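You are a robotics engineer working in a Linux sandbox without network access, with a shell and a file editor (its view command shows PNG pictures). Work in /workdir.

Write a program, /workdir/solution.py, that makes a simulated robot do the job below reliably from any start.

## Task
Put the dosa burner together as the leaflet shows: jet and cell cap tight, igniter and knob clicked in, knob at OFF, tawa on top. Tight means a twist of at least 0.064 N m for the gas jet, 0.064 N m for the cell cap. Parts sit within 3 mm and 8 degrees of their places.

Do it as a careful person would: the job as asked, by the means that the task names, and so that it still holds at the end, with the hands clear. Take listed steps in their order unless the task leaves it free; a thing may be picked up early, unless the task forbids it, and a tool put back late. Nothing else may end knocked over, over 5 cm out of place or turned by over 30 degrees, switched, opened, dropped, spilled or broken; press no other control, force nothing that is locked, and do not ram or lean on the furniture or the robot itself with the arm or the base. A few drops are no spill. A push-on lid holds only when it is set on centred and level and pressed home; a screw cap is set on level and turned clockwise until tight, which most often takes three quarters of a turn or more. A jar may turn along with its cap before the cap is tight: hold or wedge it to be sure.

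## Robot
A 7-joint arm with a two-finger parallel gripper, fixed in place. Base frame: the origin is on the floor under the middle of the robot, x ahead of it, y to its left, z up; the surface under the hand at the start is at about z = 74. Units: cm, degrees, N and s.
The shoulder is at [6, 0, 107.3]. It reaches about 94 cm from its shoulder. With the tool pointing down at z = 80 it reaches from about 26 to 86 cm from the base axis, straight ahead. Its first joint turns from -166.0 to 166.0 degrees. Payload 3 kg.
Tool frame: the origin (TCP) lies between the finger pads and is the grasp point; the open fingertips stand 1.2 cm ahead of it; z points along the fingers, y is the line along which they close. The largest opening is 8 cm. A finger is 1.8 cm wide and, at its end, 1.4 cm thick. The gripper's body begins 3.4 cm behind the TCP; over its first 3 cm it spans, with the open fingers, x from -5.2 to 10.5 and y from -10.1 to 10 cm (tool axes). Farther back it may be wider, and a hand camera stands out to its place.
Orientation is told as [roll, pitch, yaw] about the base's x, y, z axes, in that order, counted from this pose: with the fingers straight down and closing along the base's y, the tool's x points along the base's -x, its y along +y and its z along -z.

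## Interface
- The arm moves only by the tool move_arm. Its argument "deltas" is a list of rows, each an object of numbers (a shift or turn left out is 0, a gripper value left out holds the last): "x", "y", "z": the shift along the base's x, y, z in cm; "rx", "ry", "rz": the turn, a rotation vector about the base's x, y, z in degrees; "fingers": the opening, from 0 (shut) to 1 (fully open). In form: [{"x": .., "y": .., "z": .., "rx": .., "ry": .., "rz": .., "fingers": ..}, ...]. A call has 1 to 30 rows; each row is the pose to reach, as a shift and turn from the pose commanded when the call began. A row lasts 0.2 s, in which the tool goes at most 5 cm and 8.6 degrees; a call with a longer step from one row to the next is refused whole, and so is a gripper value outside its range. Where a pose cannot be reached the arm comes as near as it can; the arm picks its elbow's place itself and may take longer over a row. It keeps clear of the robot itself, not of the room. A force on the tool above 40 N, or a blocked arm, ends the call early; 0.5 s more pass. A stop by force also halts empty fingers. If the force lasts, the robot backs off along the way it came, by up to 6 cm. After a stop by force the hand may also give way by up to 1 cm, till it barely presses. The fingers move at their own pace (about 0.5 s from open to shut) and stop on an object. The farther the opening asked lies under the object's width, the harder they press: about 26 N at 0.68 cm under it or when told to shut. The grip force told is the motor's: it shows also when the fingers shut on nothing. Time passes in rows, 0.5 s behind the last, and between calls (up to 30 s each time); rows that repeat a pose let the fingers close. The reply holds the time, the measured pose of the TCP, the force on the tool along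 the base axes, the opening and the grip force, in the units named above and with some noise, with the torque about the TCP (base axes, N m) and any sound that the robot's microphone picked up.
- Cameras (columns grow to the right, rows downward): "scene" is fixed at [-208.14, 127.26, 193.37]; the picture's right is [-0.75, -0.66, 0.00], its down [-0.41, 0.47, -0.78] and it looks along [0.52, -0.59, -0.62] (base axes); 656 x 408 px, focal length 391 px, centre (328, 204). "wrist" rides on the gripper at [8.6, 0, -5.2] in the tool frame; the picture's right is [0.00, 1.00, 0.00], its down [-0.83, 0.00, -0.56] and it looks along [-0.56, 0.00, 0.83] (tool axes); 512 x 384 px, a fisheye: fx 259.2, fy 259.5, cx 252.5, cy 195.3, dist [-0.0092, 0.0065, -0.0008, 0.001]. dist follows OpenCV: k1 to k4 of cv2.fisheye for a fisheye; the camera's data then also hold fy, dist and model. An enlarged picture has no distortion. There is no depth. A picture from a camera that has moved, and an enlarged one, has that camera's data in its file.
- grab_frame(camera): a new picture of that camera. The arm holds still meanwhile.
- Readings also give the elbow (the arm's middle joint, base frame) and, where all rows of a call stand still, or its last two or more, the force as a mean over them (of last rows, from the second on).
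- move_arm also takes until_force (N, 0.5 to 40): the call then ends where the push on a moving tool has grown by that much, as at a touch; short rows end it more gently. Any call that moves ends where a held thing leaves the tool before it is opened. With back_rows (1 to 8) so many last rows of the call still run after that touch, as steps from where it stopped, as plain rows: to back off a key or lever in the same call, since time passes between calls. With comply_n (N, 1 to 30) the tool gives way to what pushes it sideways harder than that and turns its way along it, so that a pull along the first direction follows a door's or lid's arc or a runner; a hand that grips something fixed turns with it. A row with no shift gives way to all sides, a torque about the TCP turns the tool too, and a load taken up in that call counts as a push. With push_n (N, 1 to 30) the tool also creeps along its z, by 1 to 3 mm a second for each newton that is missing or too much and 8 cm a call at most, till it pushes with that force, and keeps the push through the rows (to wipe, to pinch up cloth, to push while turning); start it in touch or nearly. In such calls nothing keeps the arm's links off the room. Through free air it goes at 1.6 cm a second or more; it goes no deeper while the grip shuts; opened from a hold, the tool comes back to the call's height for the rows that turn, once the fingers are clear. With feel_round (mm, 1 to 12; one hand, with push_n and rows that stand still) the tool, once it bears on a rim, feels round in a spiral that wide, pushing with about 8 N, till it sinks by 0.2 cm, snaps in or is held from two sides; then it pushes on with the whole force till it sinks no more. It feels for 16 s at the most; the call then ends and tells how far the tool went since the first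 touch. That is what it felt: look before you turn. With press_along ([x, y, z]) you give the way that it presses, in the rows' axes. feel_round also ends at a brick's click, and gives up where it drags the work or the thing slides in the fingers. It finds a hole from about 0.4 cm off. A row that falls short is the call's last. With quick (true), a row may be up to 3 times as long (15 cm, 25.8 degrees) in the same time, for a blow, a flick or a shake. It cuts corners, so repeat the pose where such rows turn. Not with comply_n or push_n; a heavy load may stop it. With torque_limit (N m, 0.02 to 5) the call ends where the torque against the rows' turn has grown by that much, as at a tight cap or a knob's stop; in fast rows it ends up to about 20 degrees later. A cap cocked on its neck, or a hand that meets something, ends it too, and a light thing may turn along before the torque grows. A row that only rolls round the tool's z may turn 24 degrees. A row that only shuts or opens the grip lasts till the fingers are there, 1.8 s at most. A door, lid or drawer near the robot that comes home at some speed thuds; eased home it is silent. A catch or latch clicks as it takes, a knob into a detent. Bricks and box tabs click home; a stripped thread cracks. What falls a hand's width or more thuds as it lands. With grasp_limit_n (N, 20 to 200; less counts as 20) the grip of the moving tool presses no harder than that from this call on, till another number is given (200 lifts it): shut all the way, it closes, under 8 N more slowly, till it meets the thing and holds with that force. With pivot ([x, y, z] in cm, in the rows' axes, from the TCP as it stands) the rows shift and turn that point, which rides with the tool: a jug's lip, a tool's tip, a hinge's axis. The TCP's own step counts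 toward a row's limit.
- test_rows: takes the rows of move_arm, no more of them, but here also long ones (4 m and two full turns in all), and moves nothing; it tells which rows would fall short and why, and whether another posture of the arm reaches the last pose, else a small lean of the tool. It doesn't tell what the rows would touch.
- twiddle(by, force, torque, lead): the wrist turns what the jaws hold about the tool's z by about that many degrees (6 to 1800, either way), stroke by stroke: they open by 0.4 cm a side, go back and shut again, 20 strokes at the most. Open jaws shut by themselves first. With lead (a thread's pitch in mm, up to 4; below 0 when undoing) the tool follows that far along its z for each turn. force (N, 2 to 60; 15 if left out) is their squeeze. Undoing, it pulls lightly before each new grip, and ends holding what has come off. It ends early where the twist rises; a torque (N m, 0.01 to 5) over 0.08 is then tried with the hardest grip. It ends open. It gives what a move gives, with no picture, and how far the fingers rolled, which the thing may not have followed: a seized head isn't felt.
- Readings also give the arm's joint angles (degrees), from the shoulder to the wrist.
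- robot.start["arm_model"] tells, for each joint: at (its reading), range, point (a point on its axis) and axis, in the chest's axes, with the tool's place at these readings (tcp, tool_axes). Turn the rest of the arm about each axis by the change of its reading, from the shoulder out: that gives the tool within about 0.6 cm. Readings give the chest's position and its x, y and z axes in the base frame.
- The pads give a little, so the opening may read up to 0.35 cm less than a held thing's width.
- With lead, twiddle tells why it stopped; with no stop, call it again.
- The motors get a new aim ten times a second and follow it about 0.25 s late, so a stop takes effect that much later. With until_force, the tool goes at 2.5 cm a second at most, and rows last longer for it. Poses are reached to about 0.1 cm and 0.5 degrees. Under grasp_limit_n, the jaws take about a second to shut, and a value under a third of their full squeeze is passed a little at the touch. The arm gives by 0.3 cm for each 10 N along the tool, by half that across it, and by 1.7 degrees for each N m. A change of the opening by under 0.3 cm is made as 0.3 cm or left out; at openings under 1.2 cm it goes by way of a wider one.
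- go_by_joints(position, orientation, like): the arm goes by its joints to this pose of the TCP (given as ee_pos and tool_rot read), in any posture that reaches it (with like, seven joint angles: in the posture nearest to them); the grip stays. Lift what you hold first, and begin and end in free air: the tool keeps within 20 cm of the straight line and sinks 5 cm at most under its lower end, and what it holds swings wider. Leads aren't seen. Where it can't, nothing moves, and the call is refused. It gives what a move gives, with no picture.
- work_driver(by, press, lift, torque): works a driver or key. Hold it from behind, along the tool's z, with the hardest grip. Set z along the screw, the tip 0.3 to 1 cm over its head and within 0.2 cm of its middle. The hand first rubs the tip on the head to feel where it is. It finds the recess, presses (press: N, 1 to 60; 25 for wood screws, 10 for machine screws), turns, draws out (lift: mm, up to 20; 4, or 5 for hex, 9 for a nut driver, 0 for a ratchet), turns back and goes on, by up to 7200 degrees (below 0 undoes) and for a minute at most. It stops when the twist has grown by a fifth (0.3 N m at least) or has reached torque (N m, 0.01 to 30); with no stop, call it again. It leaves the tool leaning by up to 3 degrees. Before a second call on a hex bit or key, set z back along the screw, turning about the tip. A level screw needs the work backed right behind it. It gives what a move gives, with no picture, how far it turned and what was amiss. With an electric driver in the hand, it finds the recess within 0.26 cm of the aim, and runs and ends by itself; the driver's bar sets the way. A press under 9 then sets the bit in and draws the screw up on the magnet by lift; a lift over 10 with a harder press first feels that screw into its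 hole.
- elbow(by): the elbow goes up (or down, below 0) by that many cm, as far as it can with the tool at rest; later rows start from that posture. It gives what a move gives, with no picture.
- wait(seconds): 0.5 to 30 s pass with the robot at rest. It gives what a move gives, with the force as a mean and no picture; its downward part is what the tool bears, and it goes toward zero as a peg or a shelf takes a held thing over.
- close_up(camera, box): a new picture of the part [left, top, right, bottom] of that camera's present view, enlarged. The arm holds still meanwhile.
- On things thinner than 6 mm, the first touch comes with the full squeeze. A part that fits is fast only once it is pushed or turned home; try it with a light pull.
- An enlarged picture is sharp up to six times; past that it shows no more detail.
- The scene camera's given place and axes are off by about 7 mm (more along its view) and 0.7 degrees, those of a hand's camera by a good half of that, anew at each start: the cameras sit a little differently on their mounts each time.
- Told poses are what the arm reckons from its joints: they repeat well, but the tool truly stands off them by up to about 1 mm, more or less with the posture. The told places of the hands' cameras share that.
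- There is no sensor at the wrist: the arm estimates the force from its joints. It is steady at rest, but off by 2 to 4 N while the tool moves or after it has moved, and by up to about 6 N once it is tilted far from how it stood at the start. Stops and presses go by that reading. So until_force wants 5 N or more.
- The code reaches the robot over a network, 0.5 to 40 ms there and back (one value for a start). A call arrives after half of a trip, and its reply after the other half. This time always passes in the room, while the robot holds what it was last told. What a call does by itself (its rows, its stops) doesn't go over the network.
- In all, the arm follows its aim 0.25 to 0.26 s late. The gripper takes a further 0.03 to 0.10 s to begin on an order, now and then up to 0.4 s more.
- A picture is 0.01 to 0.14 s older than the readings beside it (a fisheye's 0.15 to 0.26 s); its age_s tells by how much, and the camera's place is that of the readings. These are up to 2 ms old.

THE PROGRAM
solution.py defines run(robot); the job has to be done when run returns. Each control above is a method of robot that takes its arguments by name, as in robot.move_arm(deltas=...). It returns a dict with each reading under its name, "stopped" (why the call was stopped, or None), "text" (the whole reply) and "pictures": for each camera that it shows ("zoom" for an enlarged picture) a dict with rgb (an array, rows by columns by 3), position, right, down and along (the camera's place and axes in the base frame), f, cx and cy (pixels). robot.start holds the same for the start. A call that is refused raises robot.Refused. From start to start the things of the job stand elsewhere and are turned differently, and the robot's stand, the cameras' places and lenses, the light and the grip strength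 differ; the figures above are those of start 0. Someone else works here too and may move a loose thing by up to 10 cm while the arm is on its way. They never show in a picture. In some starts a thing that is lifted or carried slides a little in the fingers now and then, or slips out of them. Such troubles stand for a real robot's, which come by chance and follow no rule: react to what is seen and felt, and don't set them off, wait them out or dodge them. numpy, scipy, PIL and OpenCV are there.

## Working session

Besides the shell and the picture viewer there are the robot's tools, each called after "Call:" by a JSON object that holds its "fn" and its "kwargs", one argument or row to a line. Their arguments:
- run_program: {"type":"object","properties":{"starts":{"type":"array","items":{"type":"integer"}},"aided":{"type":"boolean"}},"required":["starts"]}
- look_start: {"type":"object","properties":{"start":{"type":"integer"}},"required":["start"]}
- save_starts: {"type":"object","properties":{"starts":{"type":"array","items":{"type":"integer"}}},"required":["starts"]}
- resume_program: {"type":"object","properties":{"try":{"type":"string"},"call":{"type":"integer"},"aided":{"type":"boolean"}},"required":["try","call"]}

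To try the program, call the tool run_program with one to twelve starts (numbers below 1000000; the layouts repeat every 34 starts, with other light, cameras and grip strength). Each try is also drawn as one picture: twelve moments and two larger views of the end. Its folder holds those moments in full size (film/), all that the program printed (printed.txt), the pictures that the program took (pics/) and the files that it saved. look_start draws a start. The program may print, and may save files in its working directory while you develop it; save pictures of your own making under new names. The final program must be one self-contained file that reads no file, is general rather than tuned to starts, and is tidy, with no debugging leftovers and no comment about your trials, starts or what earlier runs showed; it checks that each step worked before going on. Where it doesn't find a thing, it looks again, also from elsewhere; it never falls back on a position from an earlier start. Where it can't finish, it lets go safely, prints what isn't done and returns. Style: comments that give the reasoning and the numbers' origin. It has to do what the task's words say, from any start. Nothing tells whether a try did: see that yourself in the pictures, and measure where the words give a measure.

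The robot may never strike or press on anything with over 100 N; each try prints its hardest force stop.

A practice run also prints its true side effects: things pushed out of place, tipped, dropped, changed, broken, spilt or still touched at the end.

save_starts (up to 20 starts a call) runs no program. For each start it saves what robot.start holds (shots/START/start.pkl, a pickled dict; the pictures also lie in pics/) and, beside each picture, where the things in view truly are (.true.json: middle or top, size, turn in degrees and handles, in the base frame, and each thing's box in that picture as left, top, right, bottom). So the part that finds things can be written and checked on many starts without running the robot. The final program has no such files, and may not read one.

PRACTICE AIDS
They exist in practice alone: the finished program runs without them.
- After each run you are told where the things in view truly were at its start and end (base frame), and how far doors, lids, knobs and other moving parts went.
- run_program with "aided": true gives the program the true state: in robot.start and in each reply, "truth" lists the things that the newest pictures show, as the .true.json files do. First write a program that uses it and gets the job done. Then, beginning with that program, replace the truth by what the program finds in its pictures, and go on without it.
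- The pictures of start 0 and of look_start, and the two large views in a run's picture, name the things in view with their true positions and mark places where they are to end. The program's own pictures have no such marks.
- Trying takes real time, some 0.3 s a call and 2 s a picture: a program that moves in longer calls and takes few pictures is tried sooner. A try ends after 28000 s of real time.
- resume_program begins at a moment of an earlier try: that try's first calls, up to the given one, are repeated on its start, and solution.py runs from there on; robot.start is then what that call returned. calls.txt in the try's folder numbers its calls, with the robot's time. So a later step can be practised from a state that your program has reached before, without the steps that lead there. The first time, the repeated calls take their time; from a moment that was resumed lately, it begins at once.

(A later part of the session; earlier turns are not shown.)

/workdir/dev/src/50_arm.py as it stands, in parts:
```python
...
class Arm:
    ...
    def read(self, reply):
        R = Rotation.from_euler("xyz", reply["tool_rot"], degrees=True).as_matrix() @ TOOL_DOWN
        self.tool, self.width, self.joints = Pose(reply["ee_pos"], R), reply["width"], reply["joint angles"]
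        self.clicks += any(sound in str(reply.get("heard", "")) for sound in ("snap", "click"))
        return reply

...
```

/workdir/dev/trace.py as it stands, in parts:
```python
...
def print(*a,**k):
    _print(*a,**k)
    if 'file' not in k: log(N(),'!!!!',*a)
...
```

View /workdir/dev/m.png

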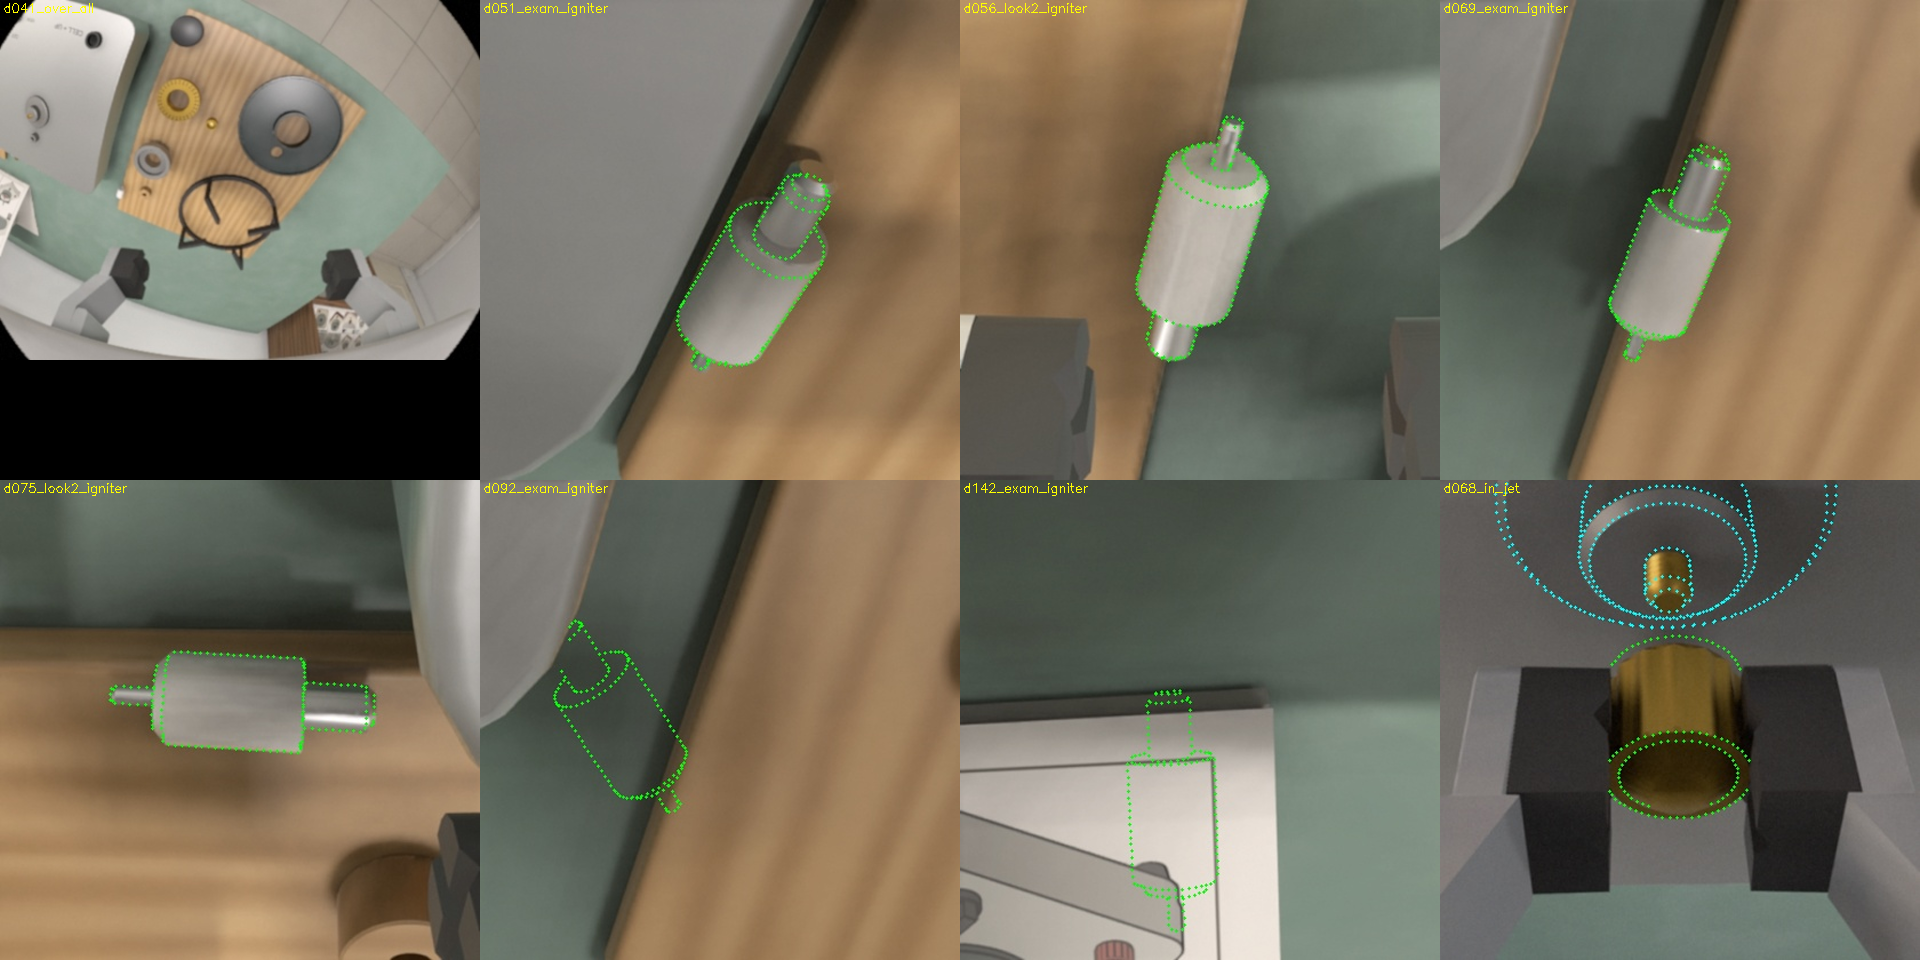

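```bash
cd /workdir && cat > dev/jets.py <<'E'
import glob,re,sys
name=sys.argv[1]
for f in sorted(glob.glob('runs/0[23]*/trace.txt')):
    L=open(f).read().split('\n')
    for i,l in enumerate(L):
        if f'inhand {name}' in l and i+2<len(L) and 'lower' in L[i+1]:
            tw=[]; j=i+2
            while j<len(L) and 'twiddle' in L[j]: tw.append(L[j].split()); j+=1
            if tw: print(f[5:18].ljust(13),re.sub(r'\s+',' ',l.split(name)[1])[:50].ljust(50),re.sub(r'\s+',' ',L[i+1].split('lower')[1])[:44].ljust(44),int(sum(float(t[2]) for t in tw)),tw[0][3],tw[-1][3],' '.join(tw[-1][4:6]))
E
python3 dev/jets.py jet | tail -70; cat dev/src/50_arm.py
```

```text
028_start0/tr  [ 0.01 -0.03 0. ] [ 0.07 0.85 -0. ] m 0.39 w 1.5   True [0.02 0.09 2.08] tilt 0.1 yaw 97.5 twi 1166 84.74 84.44 the twist
028_start5/tr  [-0.01 -0.02 -0.09] [-0.03 1.53 -0.02] m 0.35 w 1  True [-0.01 -0.01 2.17] tilt 0.2 yaw 14.9 t 1187 84.71 84.59 the twist
028_start8/tr  [ 0.01 -0.04 0.05] [-0.05 1.15 -0.03] m 0.37 w 1.  True [0.04 0.08 2.17] tilt 0.1 yaw -75.0 tw 1167 84.86 84.75 the twist
030_start11/t  [ 0.02 -0.01 0.11] [-0.03 0.54 0.01] m 0.44 w 1.4  True [-0.02 -0.05 1.81] tilt 0.2 yaw 45.2 t 1035 84.49 84.36 the twist
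030_start2/tr  [ 0. -0.03 0.02] [-0.03 1.51 -0. ] m 0.36 w 1.46   True [ 0.01 -0.02 2.12] tilt 0.3 yaw 44.9 t 1167 84.65 84.4 the twist
030_start22/t  [-0.03 -0.01 -0.08] [ 0.02 1.92 -0.01] m 0.41 w 1  True [-0.03 0.01 2.31] tilt 0.1 yaw -105.4  1215 84.9 84.73 the twist
030_start3/tr  [-0.02 0.02 0.07] [-0.02 1.13 0. ] m 0.38 w 1.53   True [-0.02 -0.02 2.09] tilt 0.1 yaw 172.5  1224 84.87 84.74 the twist
030_start33/t  [ 0. -0.03 0.02] [-0.05 0.78 -0.01] m 0.40 w 1.49  True [ 0. -0.03 1.84] tilt 0.1 yaw 150.2 tw 1034 84.49 84.38 the twist
030_start6/tr  [ 0.01 -0.03 0.04] [ 0.08 1.14 -0.03] m 0.37 w 1.  True [0.01 0.03 1.84] tilt 0.1 yaw 37.8 twi 1043 84.44 84.31 the twist
030_start9/tr  [0. 0.02 0.04] [-0.08 1.49 0.01] m 0.38 w 1.46     True [0.02 0.04 2.03] tilt 0.2 yaw 90.4 twi 1188 84.82 84.69 the twist
033_start16/t  [-0.01 -0.02 0.01] [-0.09 1.34 0. ] m 0.36 w 1.48  True [0.03 0.01 2.07] tilt 0.2 yaw 75.3 twi 1163 84.73 84.51 the twist
033_start3/tr  [-0.01 -0.02 0.09] [ 0.14 1.04 -0.01] m 0.40 w 1.  True [0.01 0.02 2.15] tilt 0.3 yaw 82.4 twi 1224 84.83 84.7 the twist
033_start33/t  [ 0.02 -0. 0.03] [-0.07 0.6 0. ] m 0.36 w 1.49     True [ 0.01 -0.06 1.81] tilt 0.2 yaw 22.4 t 1034 84.5 84.32 the twist
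033_start36/t  [-0.01 0.01 0.14] [ 0.01 0.95 -0. ] m 0.38 w 1.47  True [ 0.01 -0.06 1.83] tilt 0.2 yaw 97.9 t 1034 84.59 84.48 the twist
033_start44/t  [ 0.01 -0. -0.07] [ 0.06 1.38 -0.01] m 0.44 w 1.4  True [-0. 0.02 2.1 ] tilt 0.1 yaw 0.1 twist 1167 84.73 84.49 the twist
033_start49/t  [-0.01 0.04 0.13] [-0.01 1.43 0.05] m 0.40 w 1.46  True [-0.03 0.02 2.13] tilt 0.3 yaw -45.4 t 1336 84.95 85.45 the grip
033_start51/t  [ 0. -0.03 -0.02] [ 0.12 0.81 -0.03] m 0.37 w 1.4  True [-0.02 0. 2.15] tilt 0.1 yaw -37.7 twi 1163 84.68 84.48 the twist
033_start53/t  [0.01 0.01 0. ] [-0.04 0.86 -0. ] m 0.29 w 1.44    True [ 0.07 -0.07 2.11] tilt 0.2 yaw 97.7 t 1167 84.73 84.51 the twist
033_start57/t  [-0.07 -0.01 0.3 ] [-0.09 -0.2 -0.04] m 0.35 w 1.  True [-0. -0.01 1.81] tilt 0.4 yaw 119.5 tw 1034 84.63 84.45 the twist
033_start6/tr  [0. 0.05 0.03] [-0.01 1.08 -0.01] m 0.42 w 1.48    True [-0.07 0.02 2.09] tilt 0.2 yaw -52.3 t 1167 84.73 84.63 the twist
033_start60/t  [-0.04 0.04 -0.09] [-0.08 1.65 0.03] m 0.35 w 1.4  True [-0.06 0.04 2.33] tilt 0.1 yaw -37.2 t 1166 84.95 84.73 the twist
033_start9/tr  [ 0.01 0.02 -0.03] [-0.08 1.4 0.03] m 0.38 w 1.46  True [0.01 0.02 2.15] tilt 0.1 yaw -29.8 tw 1188 84.75 84.64 the twist
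036_start72/t  [-0. -0.04 0.02] [ 0.11 0.9 -0.02] m 0.30 w 1.48   True [0.06 0.01 2.11] tilt 0.1 yaw -30.1 tw 1183 84.89 84.66 the twist
036_start75/t  [ 0.01 -0.01 0.04] [-0.02 1.18 -0. ] m 0.36 w 1.4  True [ 0.02 -0. 1.84] tilt 0.2 yaw 74.9 twi 1043 84.49 84.39 the twist
036_start77/t  [0.02 0.02 0.02] [-0. 0.68 -0.01] m 0.40 w 1.47    True [-0.01 -0.05 1.83] tilt 0.2 yaw -29.7  1034 84.48 84.28 the twist
036_start80/t  [ 0.01 0.01 -0.03] [ 0. 0.96 -0. ] m 0.36 w 1.47   True [0. 0.09 2.19] tilt 0.1 yaw -67.6 twis 1195 84.77 84.63 the twist
036_start81/t  [-0. 0.03 0.06] [-0.09 1.14 -0.01] m 0.41 w 1.48   True [ 0.03 -0. 1.82] tilt 0.2 yaw 97.6 twi 1034 84.45 84.26 the twist
036_start82/t  [-0.01 -0. -0.08] [-0.01 1.67 -0. ] m 0.30 w 1.48  True [0.04 0.06 2.25] tilt 0.4 yaw -0.0 twi 130 84.91 84.95 the jaws
036_start84/t  [-0. -0.02 -0.01] [ 0.03 1.31 -0.01] m 0.34 w 1.4  True [0.07 0.01 2.13] tilt 0.3 yaw -45.1 tw 1163 84.79 84.6 the twist
036_start85/t  [ 0.01 0.01 -0.03] [ 0. 1.47 -0.02] m 0.39 w 1.46  True [-0.08 0. 2.19] tilt 0.2 yaw -37.6 twi 1167 84.88 84.67 the twist
036_start86/t  [0.02 0. 0.12] [ 0.04 0.62 -0. ] m 0.40 w 1.46     True [ 0.01 -0. 1.85] tilt 0.2 yaw -165.0 t 1034 84.53 84.29 the twist
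036_start88/t  [-0. 0.02 0.07] [-0.02 1.15 -0.02] m 0.36 w 1.49   True [-0.02 -0.01 1.81] tilt 0.2 yaw 135.0  1034 84.57 84.56 the twist
036_start89/t  [ 0. -0.04 0.02] [0.01 0.91 0.01] m 0.35 w 1.48    True [ 0. -0.03 1.84] tilt 0.3 yaw -44.9 tw 1034 84.5 84.38 the twist
036_start91/t  [-0.01 0.03 0.05] [-0.07 1.23 -0.01] m 0.35 w 1.5  True [ 0.03 -0.02 1.8 ] tilt 0.2 yaw -59.9  1082 84.49 84.33 the twist

# ---------------------------------------------------------------- the arm

SHOULDER = np.array([6.0, 0.0, 107.3])
TIP = 1.2                   # the fingertips stand this far ahead of the TCP
FULL_WIDTH = 8.0
# The wrist camera in the tool frame, as the robot's description gives it.
CAMERA = Pose((8.6, 0, -5.2), np.column_stack([(0, 1, 0), (-0.827, 0, -0.562), (-0.562, 0, 0.827)]))


class Trouble(Exception):
    """A step did not go as it should."""


class Missing(Trouble):
    """The whole table has been searched in vain."""


def azimuth(p):
    return bearing(p - SHOULDER)


def tool_pose(p, yaw, pitch=0.0):
    """Fingers down, the camera behind them as seen along yaw; pitch > 0 points them ahead."""
    return Pose(p, turn("z", yaw) @ turn("y", -pitch) @ TOOL_DOWN)


def aimed_at(spot, yaw, pitch, distance):
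    """The tool pose at which the camera has a spot a little above the picture's middle, clear of the fingers."""
    return tool_pose(spot, yaw, pitch) @ Pose(-CAMERA(distance * unit((0, -0.12, 1))))


def stereo(tool, aside):
    return [tool @ Pose((0, y, 0)) for y in (-aside, aside)]


def lean_and_yaw(pose):
    """Splits a tool pose into its lean off the vertical (rotation vector) and its yaw. The yaw
    is counted so that it never crosses the last joint's stop, 225 degrees left of the arm."""
    z = pose.R[:, 2]
    lean = unit(np.cross(-UP, z)) * angle_between(-UP, z)
    yaw = bearing(-(from_rotvec(lean).T @ pose.R)[:, 0])
    middle = azimuth(pose.p) + 45
    return lean, middle + wrap(yaw - middle)


def lean_of(pose):
    return 180 - pose.tilt


def twist_of(pose):
    return lean_and_yaw(pose)[1] - azimuth(pose.p)


def stretch(pose):
    """Distance from shoulder to wrist. By the arm model the wrist lies 20.7 behind the TCP and
    8.8 beside the tool's axis, and the elbow is straight at 71.9."""
    d = pose((0, 0, -20.7)) - SHOULDER
    along = d @ pose.R[:, 2]
    return float(np.hypot(along, np.sqrt(d @ d - along ** 2) - 8.8))


def reachable(pose):
    """The last joint allows a twist of -119 to 209 degrees; pointing down, the tool reaches in to 26."""
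    return stretch(pose) < 71.7 and -100 < twist_of(pose) < 200 and np.hypot(*pose.p[:2]) > 27


def path(start, goal, speed, ease=True):
    """Poses for the rows along a straight line; speed in cm/s."""
    (lean0, yaw0), (lean1, yaw1) = lean_and_yaw(start), lean_and_yaw(goal)
    degrees = abs(yaw1 - yaw0) + np.linalg.norm(lean1 - lean0)
    rows = max(np.linalg.norm(goal.p - start.p) / (0.2 * speed), degrees / min(7.5, 0.6 * speed), 1)
    n = int(np.ceil(rows * (1.25 if ease else 1)))
    pace = np.minimum(1, np.minimum(np.arange(n) + 0.5, n - 0.5 - np.arange(n)) / (0.2 * n)) if ease else np.ones(n)
    return [Pose(start.p + s * (goal.p - start.p),
                 from_rotvec(lean0 + s * (lean1 - lean0)) @ turn("z", yaw0 + s * (yaw1 - yaw0)) @ TOOL_DOWN)
            for s in np.cumsum(pace) / pace.sum()]


class Arm:
    """Turns goals in the base frame into calls, and keeps the latest readings."""

    def __init__(self, robot):
        self.robot = robot
        self.mount, self.tint = np.zeros(6), np.zeros(2)
        self.clicks = 0             # how many snaps the microphone has picked up
        self.read(robot.start)
        self.aim = self.tool        # the pose last commanded, from which rows count
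        self.lens = self.picture().data

    def ask(self, control, **arguments):
        try:
            return getattr(self.robot, control)(**arguments)
        except self.robot.Refused as refusal:
            raise Trouble(f"{control} was refused: {refusal}") from None

    def read(self, reply):
        R = Rotation.from_euler("xyz", reply["tool_rot"], degrees=True).as_matrix() @ TOOL_DOWN
        self.tool, self.width, self.joints = Pose(reply["ee_pos"], R), reply["width"], reply["joint angles"]
        self.clicks += any(sound in str(reply.get("heard", "")) for sound in ("snap", "click"))
        return reply

    def call(self, control, **arguments):
        """A control that leaves the arm at a pose of its own choosing."""
        reply = self.read(self.ask(control, **arguments))
        self.aim = self.tool
        return reply

    def rows(self, poses):
        return [dict(zip(("x", "y", "z", "rx", "ry", "rz"),
                         map(float, np.r_[p.p - self.aim.p, to_rotvec(p.R @ self.aim.R.T)]))) for p in poses]

    def manages(self, goal):
        """Whether the joints allow a strong lean or the last centimetre of reach, which only the robot can tell."""
        if lean_of(goal) < 20 and stretch(goal) < 70.9:
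            return True
        poses = path(self.aim, goal.raised(8), 22, ease=False)[::-3][::-1] + [goal]
        return "every row is in reach" in self.ask("test_rows", deltas=self.rows(poses))["text"]

    def follow(self, poses, width=None, **options):
        """One row for each pose. Returns why the arm stopped early, or None."""
        for first in range(0, len(poses), 20):      # 20 rows stay under half a turn
            batch = poses[first:first + 20]
            rows = self.rows(batch)
            if width is not None:
                for row in rows:
                    row["fingers"] = float(np.clip(width / FULL_WIDTH, 0, 1))
            reply = self.read(self.ask("move_arm", deltas=rows, **options))
            why = reply["stopped"] or ("the pose is out of reach" if "out of reach" in reply["text"] else None)
            self.aim = self.tool if why or "push_n" in options else batch[-1]
            if why:
                return why
        return None

    def move(self, *goals, speed=22.0, width=None):
        """Through free air, by way of all goals."""
        poses = []
        for goal in goals:
            poses += path(poses[-1] if poses else self.aim, goal, speed)
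        why = self.follow(poses, width)
        if why:
            raise Trouble(f"the arm stopped on its way: {why}")

    def rise_to(self, z):
        """Straight up, and as much towards the shoulder as a stretched arm needs for that."""
        if self.aim.p[2] < z:
            goal = self.aim.raised(z - self.aim.p[2])
            self.move(goal.moved(unit((SHOULDER - goal.p) * (1, 1, 0)) * 1.2 * max(0, stretch(goal) - 70.5)))

    def wait(self, seconds=0.5):
        self.read(self.ask("wait", seconds=seconds))

    def rest(self):
        """A halt in free air. There the arm stands where it is told, so the count starts afresh."""
        self.wait()
        self.aim = self.tool

    def settle(self):
        """Lets the arm come to rest and takes out what is left of its lag."""
        goal = self.aim
        self.wait()
        if np.linalg.norm(self.tool.p - goal.p) > 0.02 or np.linalg.norm(to_rotvec(self.tool.R @ goal.R.T)) > 0.25:
            self.aim = self.tool
            self.follow([goal] * 3)

    def lower(self, distance, force, speed=0.8):
        """Straight down till the push has grown by force. True if it did."""
        why = self.follow(path(self.aim, self.aim.raised(-distance), speed, ease=False), until_force=force)
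        if why and ("left the tool" in why or "out of reach" in why):
            raise Trouble(why)
        return bool(why)

    def grip(self, width):
        self.follow([self.aim] * 3, width)

    def untangle(self):
        """Long turns and leans swing the elbow out to the side, where the joints meet their stops
        sooner. High above the table the arm goes back to a posture in one upright plane."""
        if abs(self.joints[2]) > 50 or abs(self.joints[4]) > 60:
            heading = azimuth(self.aim.p)
            high = tool_pose(SHOULDER + turn("z", heading) @ (42, 0, 5), heading)
            self.rise_to(100)
            self.move(high)
            self.call("go_by_joints", position=high.p.tolist(), orientation=[0, 0, heading],
                      like=[heading, -20, 0, 130, 0, 60, 0])

    def picture(self):
        picture = self.ask("grab_frame", camera="wrist")["pictures"]["wrist"]
        return View(picture, self.mount, self.tool, self.width, self.tint)

    def close_up(self, points, margin):
        """An enlarged picture that holds these points and margin cm round them."""
        lens = self.lens
        camera = self.tool @ CAMERA @ Pose(self.mount[3:], from_rotvec(self.mount[:3]))
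        q = camera.inv()(np.reshape(points, (-1, 3)))
        uv = np.array([lens["cx"], lens["cy"]]) + lens["f"] * fisheye_map(q, lens["dist"])
        pad = (margin * lens["f"] / np.linalg.norm(q, axis=1))[:, None]
        size = np.array(lens["rgb"].shape[1::-1])
        low, high = (uv - pad).min(0), (uv + pad).max(0)
        half = np.clip((high - low).max() / 2, 40, 180)     # 80 px give the sixfold that is still sharp
        middle = np.clip((low + high) / 2, half, size - half)
        box = [int(v) for v in np.r_[middle - half, middle + half]]
        picture = self.ask("close_up", camera="wrist", box=box)["pictures"]["zoom"]
        return View(picture, self.mount, self.tool, self.width, self.tint)
```

```bash
cd /workdir && python3 dev/jets.py cap | tail -40; cat dev/src/30_vision.py | sed -n 100,195p; sed -n '/^def in_hand/,/^def /p' dev/src/35_search.py
```

```text
028_start0/tr  [-0.02 -0.03 -0.02] [ 0.09 1.21 -0.01] m 0.37 w 2  True [ -7.23 -12.3 0.65] tilt 0.0 yaw 105.2 1183 83.28 82.89 the twist
028_start5/tr  [-0.08 -0.01 0.05] [-0.14 -0.98 0. ] m 0.42 w 2.8  True [ -7.17 -12.36 0.39] tilt 0.2 yaw 165. 1043 83.13 82.92 the twist
030_start11/t  [-0.02 -0.01 -0.03] [-0.02 1.42 0.01] m 0.43 w 2.  True [ -7.22 -12.32 0.47] tilt 0.2 yaw -37. 1043 83.08 82.66 the twist
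030_start2/tr  [-0.11 0. 0.03] [-0.03 -0.46 0.01] m 0.43 w 2.78   True [ -7.2 -12.31 0.42] tilt 0.2 yaw -15.2 1034 83.21 83.02 the twist
030_start22/t  [-0.12 -0.03 0.05] [-0.25 -0.52 -0.04] m 0.44 w 2  True [ -7.23 -12.36 0.42] tilt 0.4 yaw 172. 1043 83.12 82.77 the twist
033_start3/tr  [-0.01 -0. -0.01] [-0.21 1.33 0.04] m 0.43 w 2.81  True [ -7.17 -12.33 0.47] tilt 0.2 yaw -7.3 1044 83.19 82.97 the twist
033_start33/t  [-0.02 -0.03 -0. ] [ 0.24 1.52 -0.06] m 0.31 w 2.  True [ -7.16 -12.34 0.4 ] tilt 0.3 yaw 7.5  1043 83.02 82.61 the twist
033_start36/t  [-0.03 0.02 -0.03] [-0.04 1.72 0. ] m 0.36 w 2.73  True [ -7.14 -12.29 0.5 ] tilt 0.5 yaw -30. 1183 83.52 83.07 the twist
033_start44/t  [-0.01 -0. 0.02] [ 0.03 1.43 -0. ] m 0.46 w 2.73   True [ -7.18 -12.34 0.44] tilt 0.3 yaw -37. 1043 83.17 82.82 the twist
033_start49/t  [-0.07 0.06 0. ] [-0.18 1.62 0.08] m 0.37 w 2.74   True [ -7.14 -12.33 0.44] tilt 0.4 yaw -7.4 1049 83.29 83.28 the twist
033_start53/t  [-0. 0. -0.03] [ 0.04 1.32 -0. ] m 0.29 w 2.81     True [ -7.21 -12.23 0.47] tilt 0.4 yaw 7.4  1050 83.14 82.91 the twist
033_start57/t  [-0.04 -0.02 -0.02] [ 0.31 1.43 -0.02] m 0.39 w 2  True [ -7.18 -12.4 0.46] tilt 0.2 yaw -172. 1043 83.14 82.93 the twist
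033_start6/tr  [-0.09 0.02 0.02] [-0.16 -0.75 0.02] m 0.45 w 2.8  True [ -7.2 -12.31 0.39] tilt 0.5 yaw 15.0  1043 83.11 82.98 the twist
033_start60/t  [-0.11 0.02 0.01] [ 0.01 -0.45 0.01] m 0.40 w 2.7  True [ -7.22 -12.26 0.42] tilt 0.1 yaw 105. 1053 83.09 82.8 the twist
036_start72/t  [-0.1 -0.02 0.05] [ 0.05 -0.25 -0.01] m 0.33 w 2.  True [ -7.18 -12.33 0.35] tilt 0.2 yaw -105 1043 83.12 82.84 the twist
036_start75/t  [-0.12 0. 0.04] [ 0.17 -0.66 0.01] m 0.29 w 2.72   True [ -7.16 -12.31 0.34] tilt 0.3 yaw -7.8 1043 83.14 82.77 the twist
036_start80/t  [-0.01 0.02 -0.04] [0.08 1.64 0.02] m 0.40 w 2.78  True [ -7.21 -12.41 0.48] tilt 0.1 yaw 97.6 1044 83.09 82.67 the twist
036_start81/t  [-0.05 -0. 0.01] [ 0.05 1.64 -0.01] m 0.42 w 2.75  True [ -7.18 -12.29 0.43] tilt 0.2 yaw 60.0 1043 83.18 82.85 the twist
036_start84/t  [-0.09 -0.02 0.01] [ 0.06 -0.75 -0. ] m 0.43 w 2.  True [ -7.21 -12.36 0.41] tilt 0.4 yaw 105. 1043 83.13 83.0 the twist
036_start85/t  [-0.1 0.01 0.02] [-0.18 -0.59 -0. ] m 0.43 w 2.74  True [ -7.19 -12.28 0.42] tilt 0.3 yaw 104. 1034 83.24 82.97 the twist
036_start86/t  [-0.05 -0.01 0.05] [-0.12 -0.72 -0.02] m 0.38 w 2  True [ -7.2 -12.41 0.58] tilt 0.1 yaw -14.9 1183 83.35 83.02 the twist
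036_start88/t  [0. 0.03 0.05] [-0.05 1.44 0.03] m 0.40 w 2.77     True [ -7.19 -12.32 0.39] tilt 0.5 yaw -7.7 1044 83.23 82.95 the twist
036_start89/t  [-0.12 -0.01 -0.06] [-0.17 -0.58 -0.02] m 0.35 w   True [ -7.23 -12.24 0.43] tilt 0.1 yaw -15. 1043 83.13 82.77 the twist
036_start91/t  [-0.05 0.03 0.02] [-0.23 -0.47 0.01] m 0.45 w 2.7  True [ -7.21 -12.33 0.38] tilt 0.2 yaw -7.6 1043 83.16 82.84 the twist


def seen_edges(view, shape, pose, others=(), spacing=0.0):
    """Points and tangents (in the shape's frame) of the edges that this view can show."""
    eye = pose.inv()(view.camera.p)
    gap = max(spacing, (2.5 if view.fisheye else 7) / view.pixels_per_cm(pose.p))
    points, tangents = map(np.concatenate, zip(*[e for solid in shape for e in solid.edges(eye, gap)]))
    keep = view.shows(pose(points)) & (np.abs(np.sum(unit(eye - points) * tangents, axis=1)) < 0.93)    # not end on
    points, tangents = points[keep], tangents[keep]
    hidden = covered(view.camera.p, pose(points), [(shape, pose), *others])
    return points[~hidden], tangents[~hidden]


def normals_in(view, pose, points, tangents):
    uv = view.project(pose(points))
    along = unit(view.project(pose(points + 0.01 * tangents)) - uv)
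    return uv, np.c_[-along[:, 1], along[:, 0]]


EDGE_STEP = 0.06        # a step in log brightness that counts as half an edge


def edge_profiles(view, uv, normal, reach):
    """Edge strength (0 to 1) at every half pixel up to reach to either side of each point."""
    offsets = np.arange(-2 * int(reach) - 4, 2 * int(reach) + 5) / 2
    along = np.c_[normal[:, 1], -normal[:, 0]] * (1 if view.fisheye else 2)
    line = uv[:, None] + normal[:, None] * offsets[:, None]
    colours = sum(view.sample(view.log, line + k * along[:, None]) for k in (-1, 0, 1)) / 3
    step = np.linalg.norm(colours[:, 4:] - colours[:, :-4], axis=-1)
    return offsets[2:-2], step


def nearest_edges(view, uv, normal, reach):
    """Offset along the normal of the best edge near each point, and that edge's strength."""
    offsets, step = edge_profiles(view, uv, normal, reach)
    left, mid, right = step[:, :-2], step[:, 1:-1], step[:, 2:]
    strength = mid / (mid + EDGE_STEP) * ((mid >= left) & (mid > right))
    best = np.argmax(strength * np.exp(-0.5 * (offsets[1:-1] / reach) ** 2), axis=1)
    pick = np.arange(len(uv)), best
    fine = 0.25 * (left[pick] - right[pick]) / np.minimum(left[pick] - 2 * mid[pick] + right[pick], -1e-9)
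    return offsets[1:-1][best] + np.clip(fine, -0.5, 0.5), strength[pick]


def nudged(pose, step, pivot):
    """The pose shifted by step[:3] and turned by step[3:] about its own point pivot."""
    R = from_rotvec(step[3:]) @ pose.R
    return Pose(pose(pivot) + step[:3] - R @ pivot, R)


NARROWING = np.array([1, 0.7, 0.5, 0.3, 0.2, 0.15])      # each round of a fit looks less far


def adjust(sights, spread, reaches):
    """Least-squares fit of len(spread) unknowns (prior: 0 +- spread) to the pictures' edges.
    sights(x) lists (view, shape, pose, others). reaches: how far (cm) each round looks."""
    spread = np.asarray(spread, float)
    x = np.zeros(len(spread))
    for reach in reaches:
        matches = []
        for view, shape, pose, others in sights(x * spread):
            points, tangents = seen_edges(view, shape, pose, others)
            if len(points) < 3:
                matches.append(None)
                continue
            uv, normal = normals_in(view, pose, points, tangents)
            px = max(1.5, reach * view.pixels_per_cm(pose(points.mean(0))))
            offset, strength = nearest_edges(view, uv, normal, px)
            matches.append((points, uv + normal * offset[:, None], normal, strength ** 2, px / 2))
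        if not any(matches):
            break

        def misfit(y):
            return np.concatenate([np.sum((view.project(pose(m[0])) - m[1]) * m[2], axis=1) / m[4]
                                   for (view, _, pose, _), m in zip(sights(y * spread), matches) if m])

        strength = np.concatenate([m[3] for m in matches if m])
        r = misfit(x)
        J = np.column_stack([(misfit(x + 1e-3 * e) - r) / 1e-3 for e in np.eye(len(x))])
        dx = np.zeros(len(x))
        for _ in range(4):      # reweighting lets stray matches lose their pull
            w = strength / (1 + (r + J @ dx) ** 2) ** 2
            dx = -np.linalg.solve(J.T @ (J * w[:, None]) + np.eye(len(x)), J.T @ (r * w) + x)
        x = x + dx
    return x * spread


def support(view, shape, pose, others=()):
    """Mean strength of the picture's edges right on the shape's edges, and their number."""
    points, tangents = seen_edges(view, shape, pose, others)
    if len(points) < 8:
        return 0.0, len(points)
    uv, normal = normals_in(view, pose, points, tangents)
    slack = max(1.0, 0.04 * view.pixels_per_cm(pose(points.mean(0))))
    offset, strength = nearest_edges(view, uv, normal, 2 * slack)
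    return float(np.mean(strength * np.exp(-0.5 * (offset / slack) ** 2))), len(points)

def in_hand(view, name, held):
    """The pose of a held part in the tool frame, or None. The pads fix it across the fingers,
    but it may have slid down between them or swung about the line that joins them."""
    def fitted(guess, spread, reach):
        step = adjust(lambda x: [(view, SHAPES[name], view.tool @ nudged(guess, x, guess.inv().p), ())],
                      spread, reach * NARROWING)
        return judged([view], name, view.tool @ nudged(guess, step, guess.inv().p))

    firm = fitted(held, (0.05, 0.03, 0.2, 0.3, 1.5, 1.0), 0.2)
    down = view.tool.R.T @ -UP
    slid = best_of(fitted(Pose(down * slide, turn("y", swing)) @ held, (0.1, 0.03, 0.2, 0.3, 4, 2), 0.3)
                   for slide, swing in [(s, 0) for s in (0.3, 0.6, 0.9, 1.3)] + [(0.2, s) for s in (-20, -10, 10, 20)])
    best = slid if slid.merit > 1.2 * firm.merit and slid.weight > 1.1 * firm.weight else firm
    return view.tool.inv() @ best.pose if best.merit > STILL_THERE else None


def body_guesses(view, landmarks):
```

```bash
cd /workdir && cat dev/src/55_room.py; cat dev/x_ign.py; ls dev
```

```text
# ---------------------------------------------------------------- keeping the hand clear

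SHEET_CORE = np.array([(-SHEET_X, SHEET_FRONT), (SHEET_X, SHEET_BACK)]) + [[CORNER], [-CORNER]]


def off_sheet(points):
    """From the sheet without its rounded margin to each point; both in the body's frame."""
    return points[..., :2] - np.clip(points[..., :2], *SHEET_CORE)


def sheet_rim():
    outside = dots(21, 0, 240) + (0, SHEET_CORE[:, 1].mean(), 0)
    square = np.clip(outside, (-SHEET_X, SHEET_FRONT, 0), (SHEET_X, SHEET_BACK, 0))
    off = off_sheet(square)
    return square + np.c_[CORNER * unit(off) - off, np.zeros(len(off))]


SHEET_RIM = sheet_rim()
LEAFLET = np.array([(x, LEAFLET_Y, z) for x in range(-10, 50, 2) for z in range(-6, 12, 2)])


def hand_outline(width):
    """The hand as seen from ahead: rectangles (x from, to, y from, to) and how far each reaches
    along z. A finger thickens from 1.4 at its tip to 2.7; then come the palm in two steps, the block
    behind it and the camera. The spans are the robot's description, the depths are measured by touch."""
    w = width / 2
    fingers = [(-0.9, 0.9, *sorted((s * w, s * (w + thick))), front)
               for thick, front in ((1.5, TIP), (1.75, 0.9), (2.0, 0.3), (2.3, -0.4), (2.7, -1.2)) for s in (-1, 1)]
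    return np.array(fingers + [(-2.0, 2.0, -10.2, 10.2, -3.4), (-3.2, 3.2, -10.2, 10.2, -4.8),
                               (-5.2, 0, -2.3, 2.3, -4.45), (0, 10.5, -2.5, 2.5, -4.8)])


def hand_corners(width):
    return np.array([(x, y, front) for *sides, front in hand_outline(width) for x in sides[:2] for y in sides[2:]])


def clearance(tool, width, points):
    """Least distance of the points from the hand, and from its way in along the tool's z; 3 at most."""
    q = tool.inv()(points)
    q = q[(q[:, 2] < TIP + 3) & (np.abs(q[:, 0] - 2.6) < 11) & (np.abs(q[:, 1]) < 13.5)]
    if not len(q):
        return 3.0
    box = hand_outline(width)[:, None]
    gaps = np.stack([np.maximum(box[..., 0] - q[:, 0], q[:, 0] - box[..., 1]),
                     np.maximum(box[..., 2] - q[:, 1], q[:, 1] - box[..., 3]), q[:, 2] - box[..., 4]])
    return float(min(3.0, np.min(np.linalg.norm(np.maximum(gaps, 0), axis=0) + np.minimum(gaps.max(0), 0))))


def room_for(tool, width, points):
    """Clearance of a hand that comes straight down to a pose."""
    return min(clearance(tool.raised(h), width, points) for h in ((0,) if lean_of(tool) < 3 else (0, 0.8, 2, 4)))


# Ways of doing a thing are compared by costs; 1 is about as bad as a finger that comes within 3.5 mm of something.
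def posture_cost(tool):
    """An upright hand on a bent arm is the most accurate, and the camera was calibrated at little twist."""
    if not reachable(tool):
        return np.inf
    return lean_of(tool) / 45 + abs(twist_of(tool)) / 500 + 1.5 * max(0, stretch(tool) - 70.8)


def room_cost(room):
    """Things are known to 0.2 cm, so less room than that may be a touch, and -0.2 surely is."""
    return max(0, 1 - room) + 12 * max(0, 0.35 - room) + 0.05 * (3 - room) if room > -0.2 else np.inf


def near(points, spot, distance):
    return points[np.linalg.norm(points[:, :2] - spot[:2], axis=1) < distance]


def within(points, pose, low, high, margin=0.0):
    """Which points lie over or under the rectangle from low to high in the pose's frame."""
    q = pose.inv()(points)[..., :2]
    return np.all((q > np.subtract(low, margin)) & (q < np.add(high, margin)), axis=-1)


# ---------------------------------------------------------------- ways to take hold

MOST_LEAN = 47      # beyond this the palm meets the surface on which the fingertips stand
UPRIGHT = 35        # a part that is tilted less can be taken as if it stood


class Grasp(NamedTuple):
    held: Pose          # the part in the tool frame, once the fingers are shut
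    width: float        # the opening then
    kind: tuple         # grasps of one kind can go to the same goals
    seats: bool         # whether the part can go straight into its seat
    cost: float = 0.0
    askew: Pose = Pose()    # how the tool stands off that until the fingers have shut and set the part square
    spare: float = 1.4      # how much wider the fingers are on the way in

    def tool(self, pose):
        return pose @ self.held.inv() @ self.askew

    @property
    def opening(self):
        return min(FULL_WIDTH, self.width + self.spare)


def pinch(name, slant, tips):
    """The tool in a round part's frame, its z turned by slant from the part's -z towards its x. From
    the head or the foot the pads' corners stop short of the far end, and from the side short of the
    far flank, so that they miss the surface on which the part stands or lies."""
    s, c = np.sin(np.radians(slant)), np.cos(np.radians(slant))
    past = 0.9 * s      # how far the pads' front edge passes the axis; they are 1.8 wide
    if 45 <= slant <= 135:
        past = min(past, radius_of(name) - 0.1 - 0.9 * abs(c))
    if slant <= 45:
        z = (SIDE_TIPS.get(name, tips) if slant == 45 else tips) + 0.9 * s
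    elif slant < 135:
        z = waist_of(name) - past * c / s
    else:
        z = 2 * middle_of(name)[2] - 0.12 - 0.9 * s
    return tool_pose((past, 0, z), 0, slant) @ Pose((0, 0, -TIP))


def round_grasps(name, pose, tips, width, spins=None):
    """Across a diameter. A part that lies is taken with a level line between the fingers."""
    standing = abs(wrap(pose.tilt, 180)) < UPRIGHT
    if spins is None:
        spins = bearing(pose.R.T @ -UP) + np.arange(0, 360, 7.5 if standing else 360)
    for slant in range(0, 181, 15):
        # A screw is turned about the tool's own axis; the others go in slantwise too. A stubby part
        # that has fallen over is stood up first, as it sits too askew in the pads.
        seats = slant <= (0 if name in PITCH_MM else 45) and (pose.tilt < UPRIGHT or name in LONG + WIDE)
        for flip in (0, 180) if slant % 180 or not standing else (0,):
            tool = pinch(name, slant, tips) @ level((0, 0, 0), flip)
            for spin in spins:
                kind = (width, slant, flip, spin if name in PERIOD and seats else 0)
                yield Grasp((level((0, 0, 0), spin) @ tool).inv(), width, kind, seats)


def end_grasps(name, across):
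    """By the two ends of a part that lies, given the upright grasp across it. So the hand can lean across it."""
    length = 2 * middle_of(name)[2]
    square = Pose(R=turn("z", 90) @ across.held.R) @ Pose(-middle_of(name))
    for lean in (0, -5, 5, -9, 9, -15, 15, -30, 30):
        # As in pinch(), the pads' lowest corner stays 0.1 above the surface. The axis is near that corner.
        s, c = np.sin(np.radians(lean)), np.cos(np.radians(lean))
        past = (radius_of(name) - 0.1 - 0.9 * abs(s) + 0.85 * s * s) / c
        held = Pose((0.85 * s, 0, TIP - past), turn("y", lean)) @ square
        yield Grasp(held, length - 0.1, (length, lean, across.kind[2]), False, 1.3)


def eased(name, pose, grasp, skews):
    """For a slim part that lies close to something or far away: the grasp off the pads' middle, turned
    about the vertical, or with the hand rolled about the part. Each degree of roll gains 0.3 of reach."""
    up = grasp.tool(pose).R.T @ UP
    along, centre = unit(np.cross((0, 1, 0), up)), grasp.held(UP * waist_of(name))
    for skew, roll in product(skews, (0, -3, 3, -5, 5, -8, 8)):
        askew = Pose(centre, turn(up, skew) @ turn(along, roll)) @ Pose(-centre)
        for shift in (0, -0.4, 0.4):
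            yield grasp._replace(held=grasp.held.moved(shift * along), askew=askew, spare=grasp.spare + abs(skew) / 30,
                                 cost=grasp.cost + abs(shift) + abs(skew) / 25)


def grasps(name, pose):
    """All ways to take a part as it stands, with the fingers wide and narrow on their way in."""
    tips, width = HOLDS[name]
    if name == "tawa":
        # The round handle would let 8 N of pan swing down. Held by the flat strap, with the hand
        # leaning 8 degrees, the handle bears on the camera's housing and the pan hangs level.
        ways = [Grasp((level((12.8, 0, 0), 180) @ pinch(name, 8, tips)).inv(), width, (width, 8), True)]
    elif name == "stand":
        # One of its four arms near the inner end, so that the stand hangs nearly level.
        ways = [way._replace(held=way.held @ Pose((-4.7, 0, 0)) @ level((0, 0, 0), arm)) for arm in (45, 135, 225, 315)
                for way in round_grasps(name, pose, tips, width, (0, 180)) if way.kind[1] <= 15]
    elif name == "knob":
        ways = [way._replace(kind=way.kind[:3], seats=False, cost=0.5) for way in round_grasps(name, pose, *KNOB_BASE)]
        ways += [way for way in round_grasps(name, pose, tips, width, (90, 270)) if way.seats]      # by its bar
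    else:
        ways = list(round_grasps(name, pose, tips, width))
    ways = [way for way in ways if lean_of(way.tool(pose)) < MOST_LEAN]
    if radius_of(name) < 1.5 and abs(pose.tilt - 90) < 15:
        ends = [end for way in ways if way.kind[1] == 90 for end in end_grasps(name, way)]
        ways = [way for way in ways if abs(way.kind[1] - 90) > 30] + \
               [other for way in ways if abs(way.kind[1] - 90) <= 30
                for other in eased(name, pose, way, (0, -12, 12, -24, 24))] + \
               [other for way in ends for other in eased(name, pose, way, (0,))]
    return ways + [way._replace(spare=way.spare - 0.6, cost=way.cost + 0.45) for way in ways]
def _run(robot):
    job=Job(robot); b=job.bench; b.find_body(); b.survey()
    def step(name):
        pose,views=b.locate(name)
        if pose.p[2]>SHEET_Z-1: return True
        job.carry(name,pose,views,due=False)
    for _ in range(5):
        if job.attempt('igniter',step): break
    job.leave()
base0.py
built.py
dbg.py
ed.py
exp1.py
exp10.py
exp11.py
exp12.py
exp13.py
exp14.py
exp15.py
exp2.py
exp3.py
exp4.py
exp5.py
exp6.py
exp7.py
exp8.py
exp9.py
expbase.py
g_front.png
g_front2.png
g_side.png
g_side2.png
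jets.py
lib.py
m.png
m2.png
meas.py
mk.sh
mont.py
o5.txt
o8.txt
old
rims.py
s0.png
s1.png
s2.png
src
state.py
summ.py
survey.py
survey.txt
t1.py
t10.py
t11.py
t12.py
t13.py
t14.py
t15.py
t16.py
t17.py
t18.py
t19.py
t2.py
t20.py
t21.py
t22.py
t23.py
t24.py
t25.py
t26.py
t27.py
t28.py
t29.py
t3.py
t30.py
t31.py
t32.py
t4.py
t5.py
t6.py
t7.py
t8.py
t9.py
trace.py
truth.py
w0.png
w1.png
w2.png
x_ign.py
x_probe.py
```

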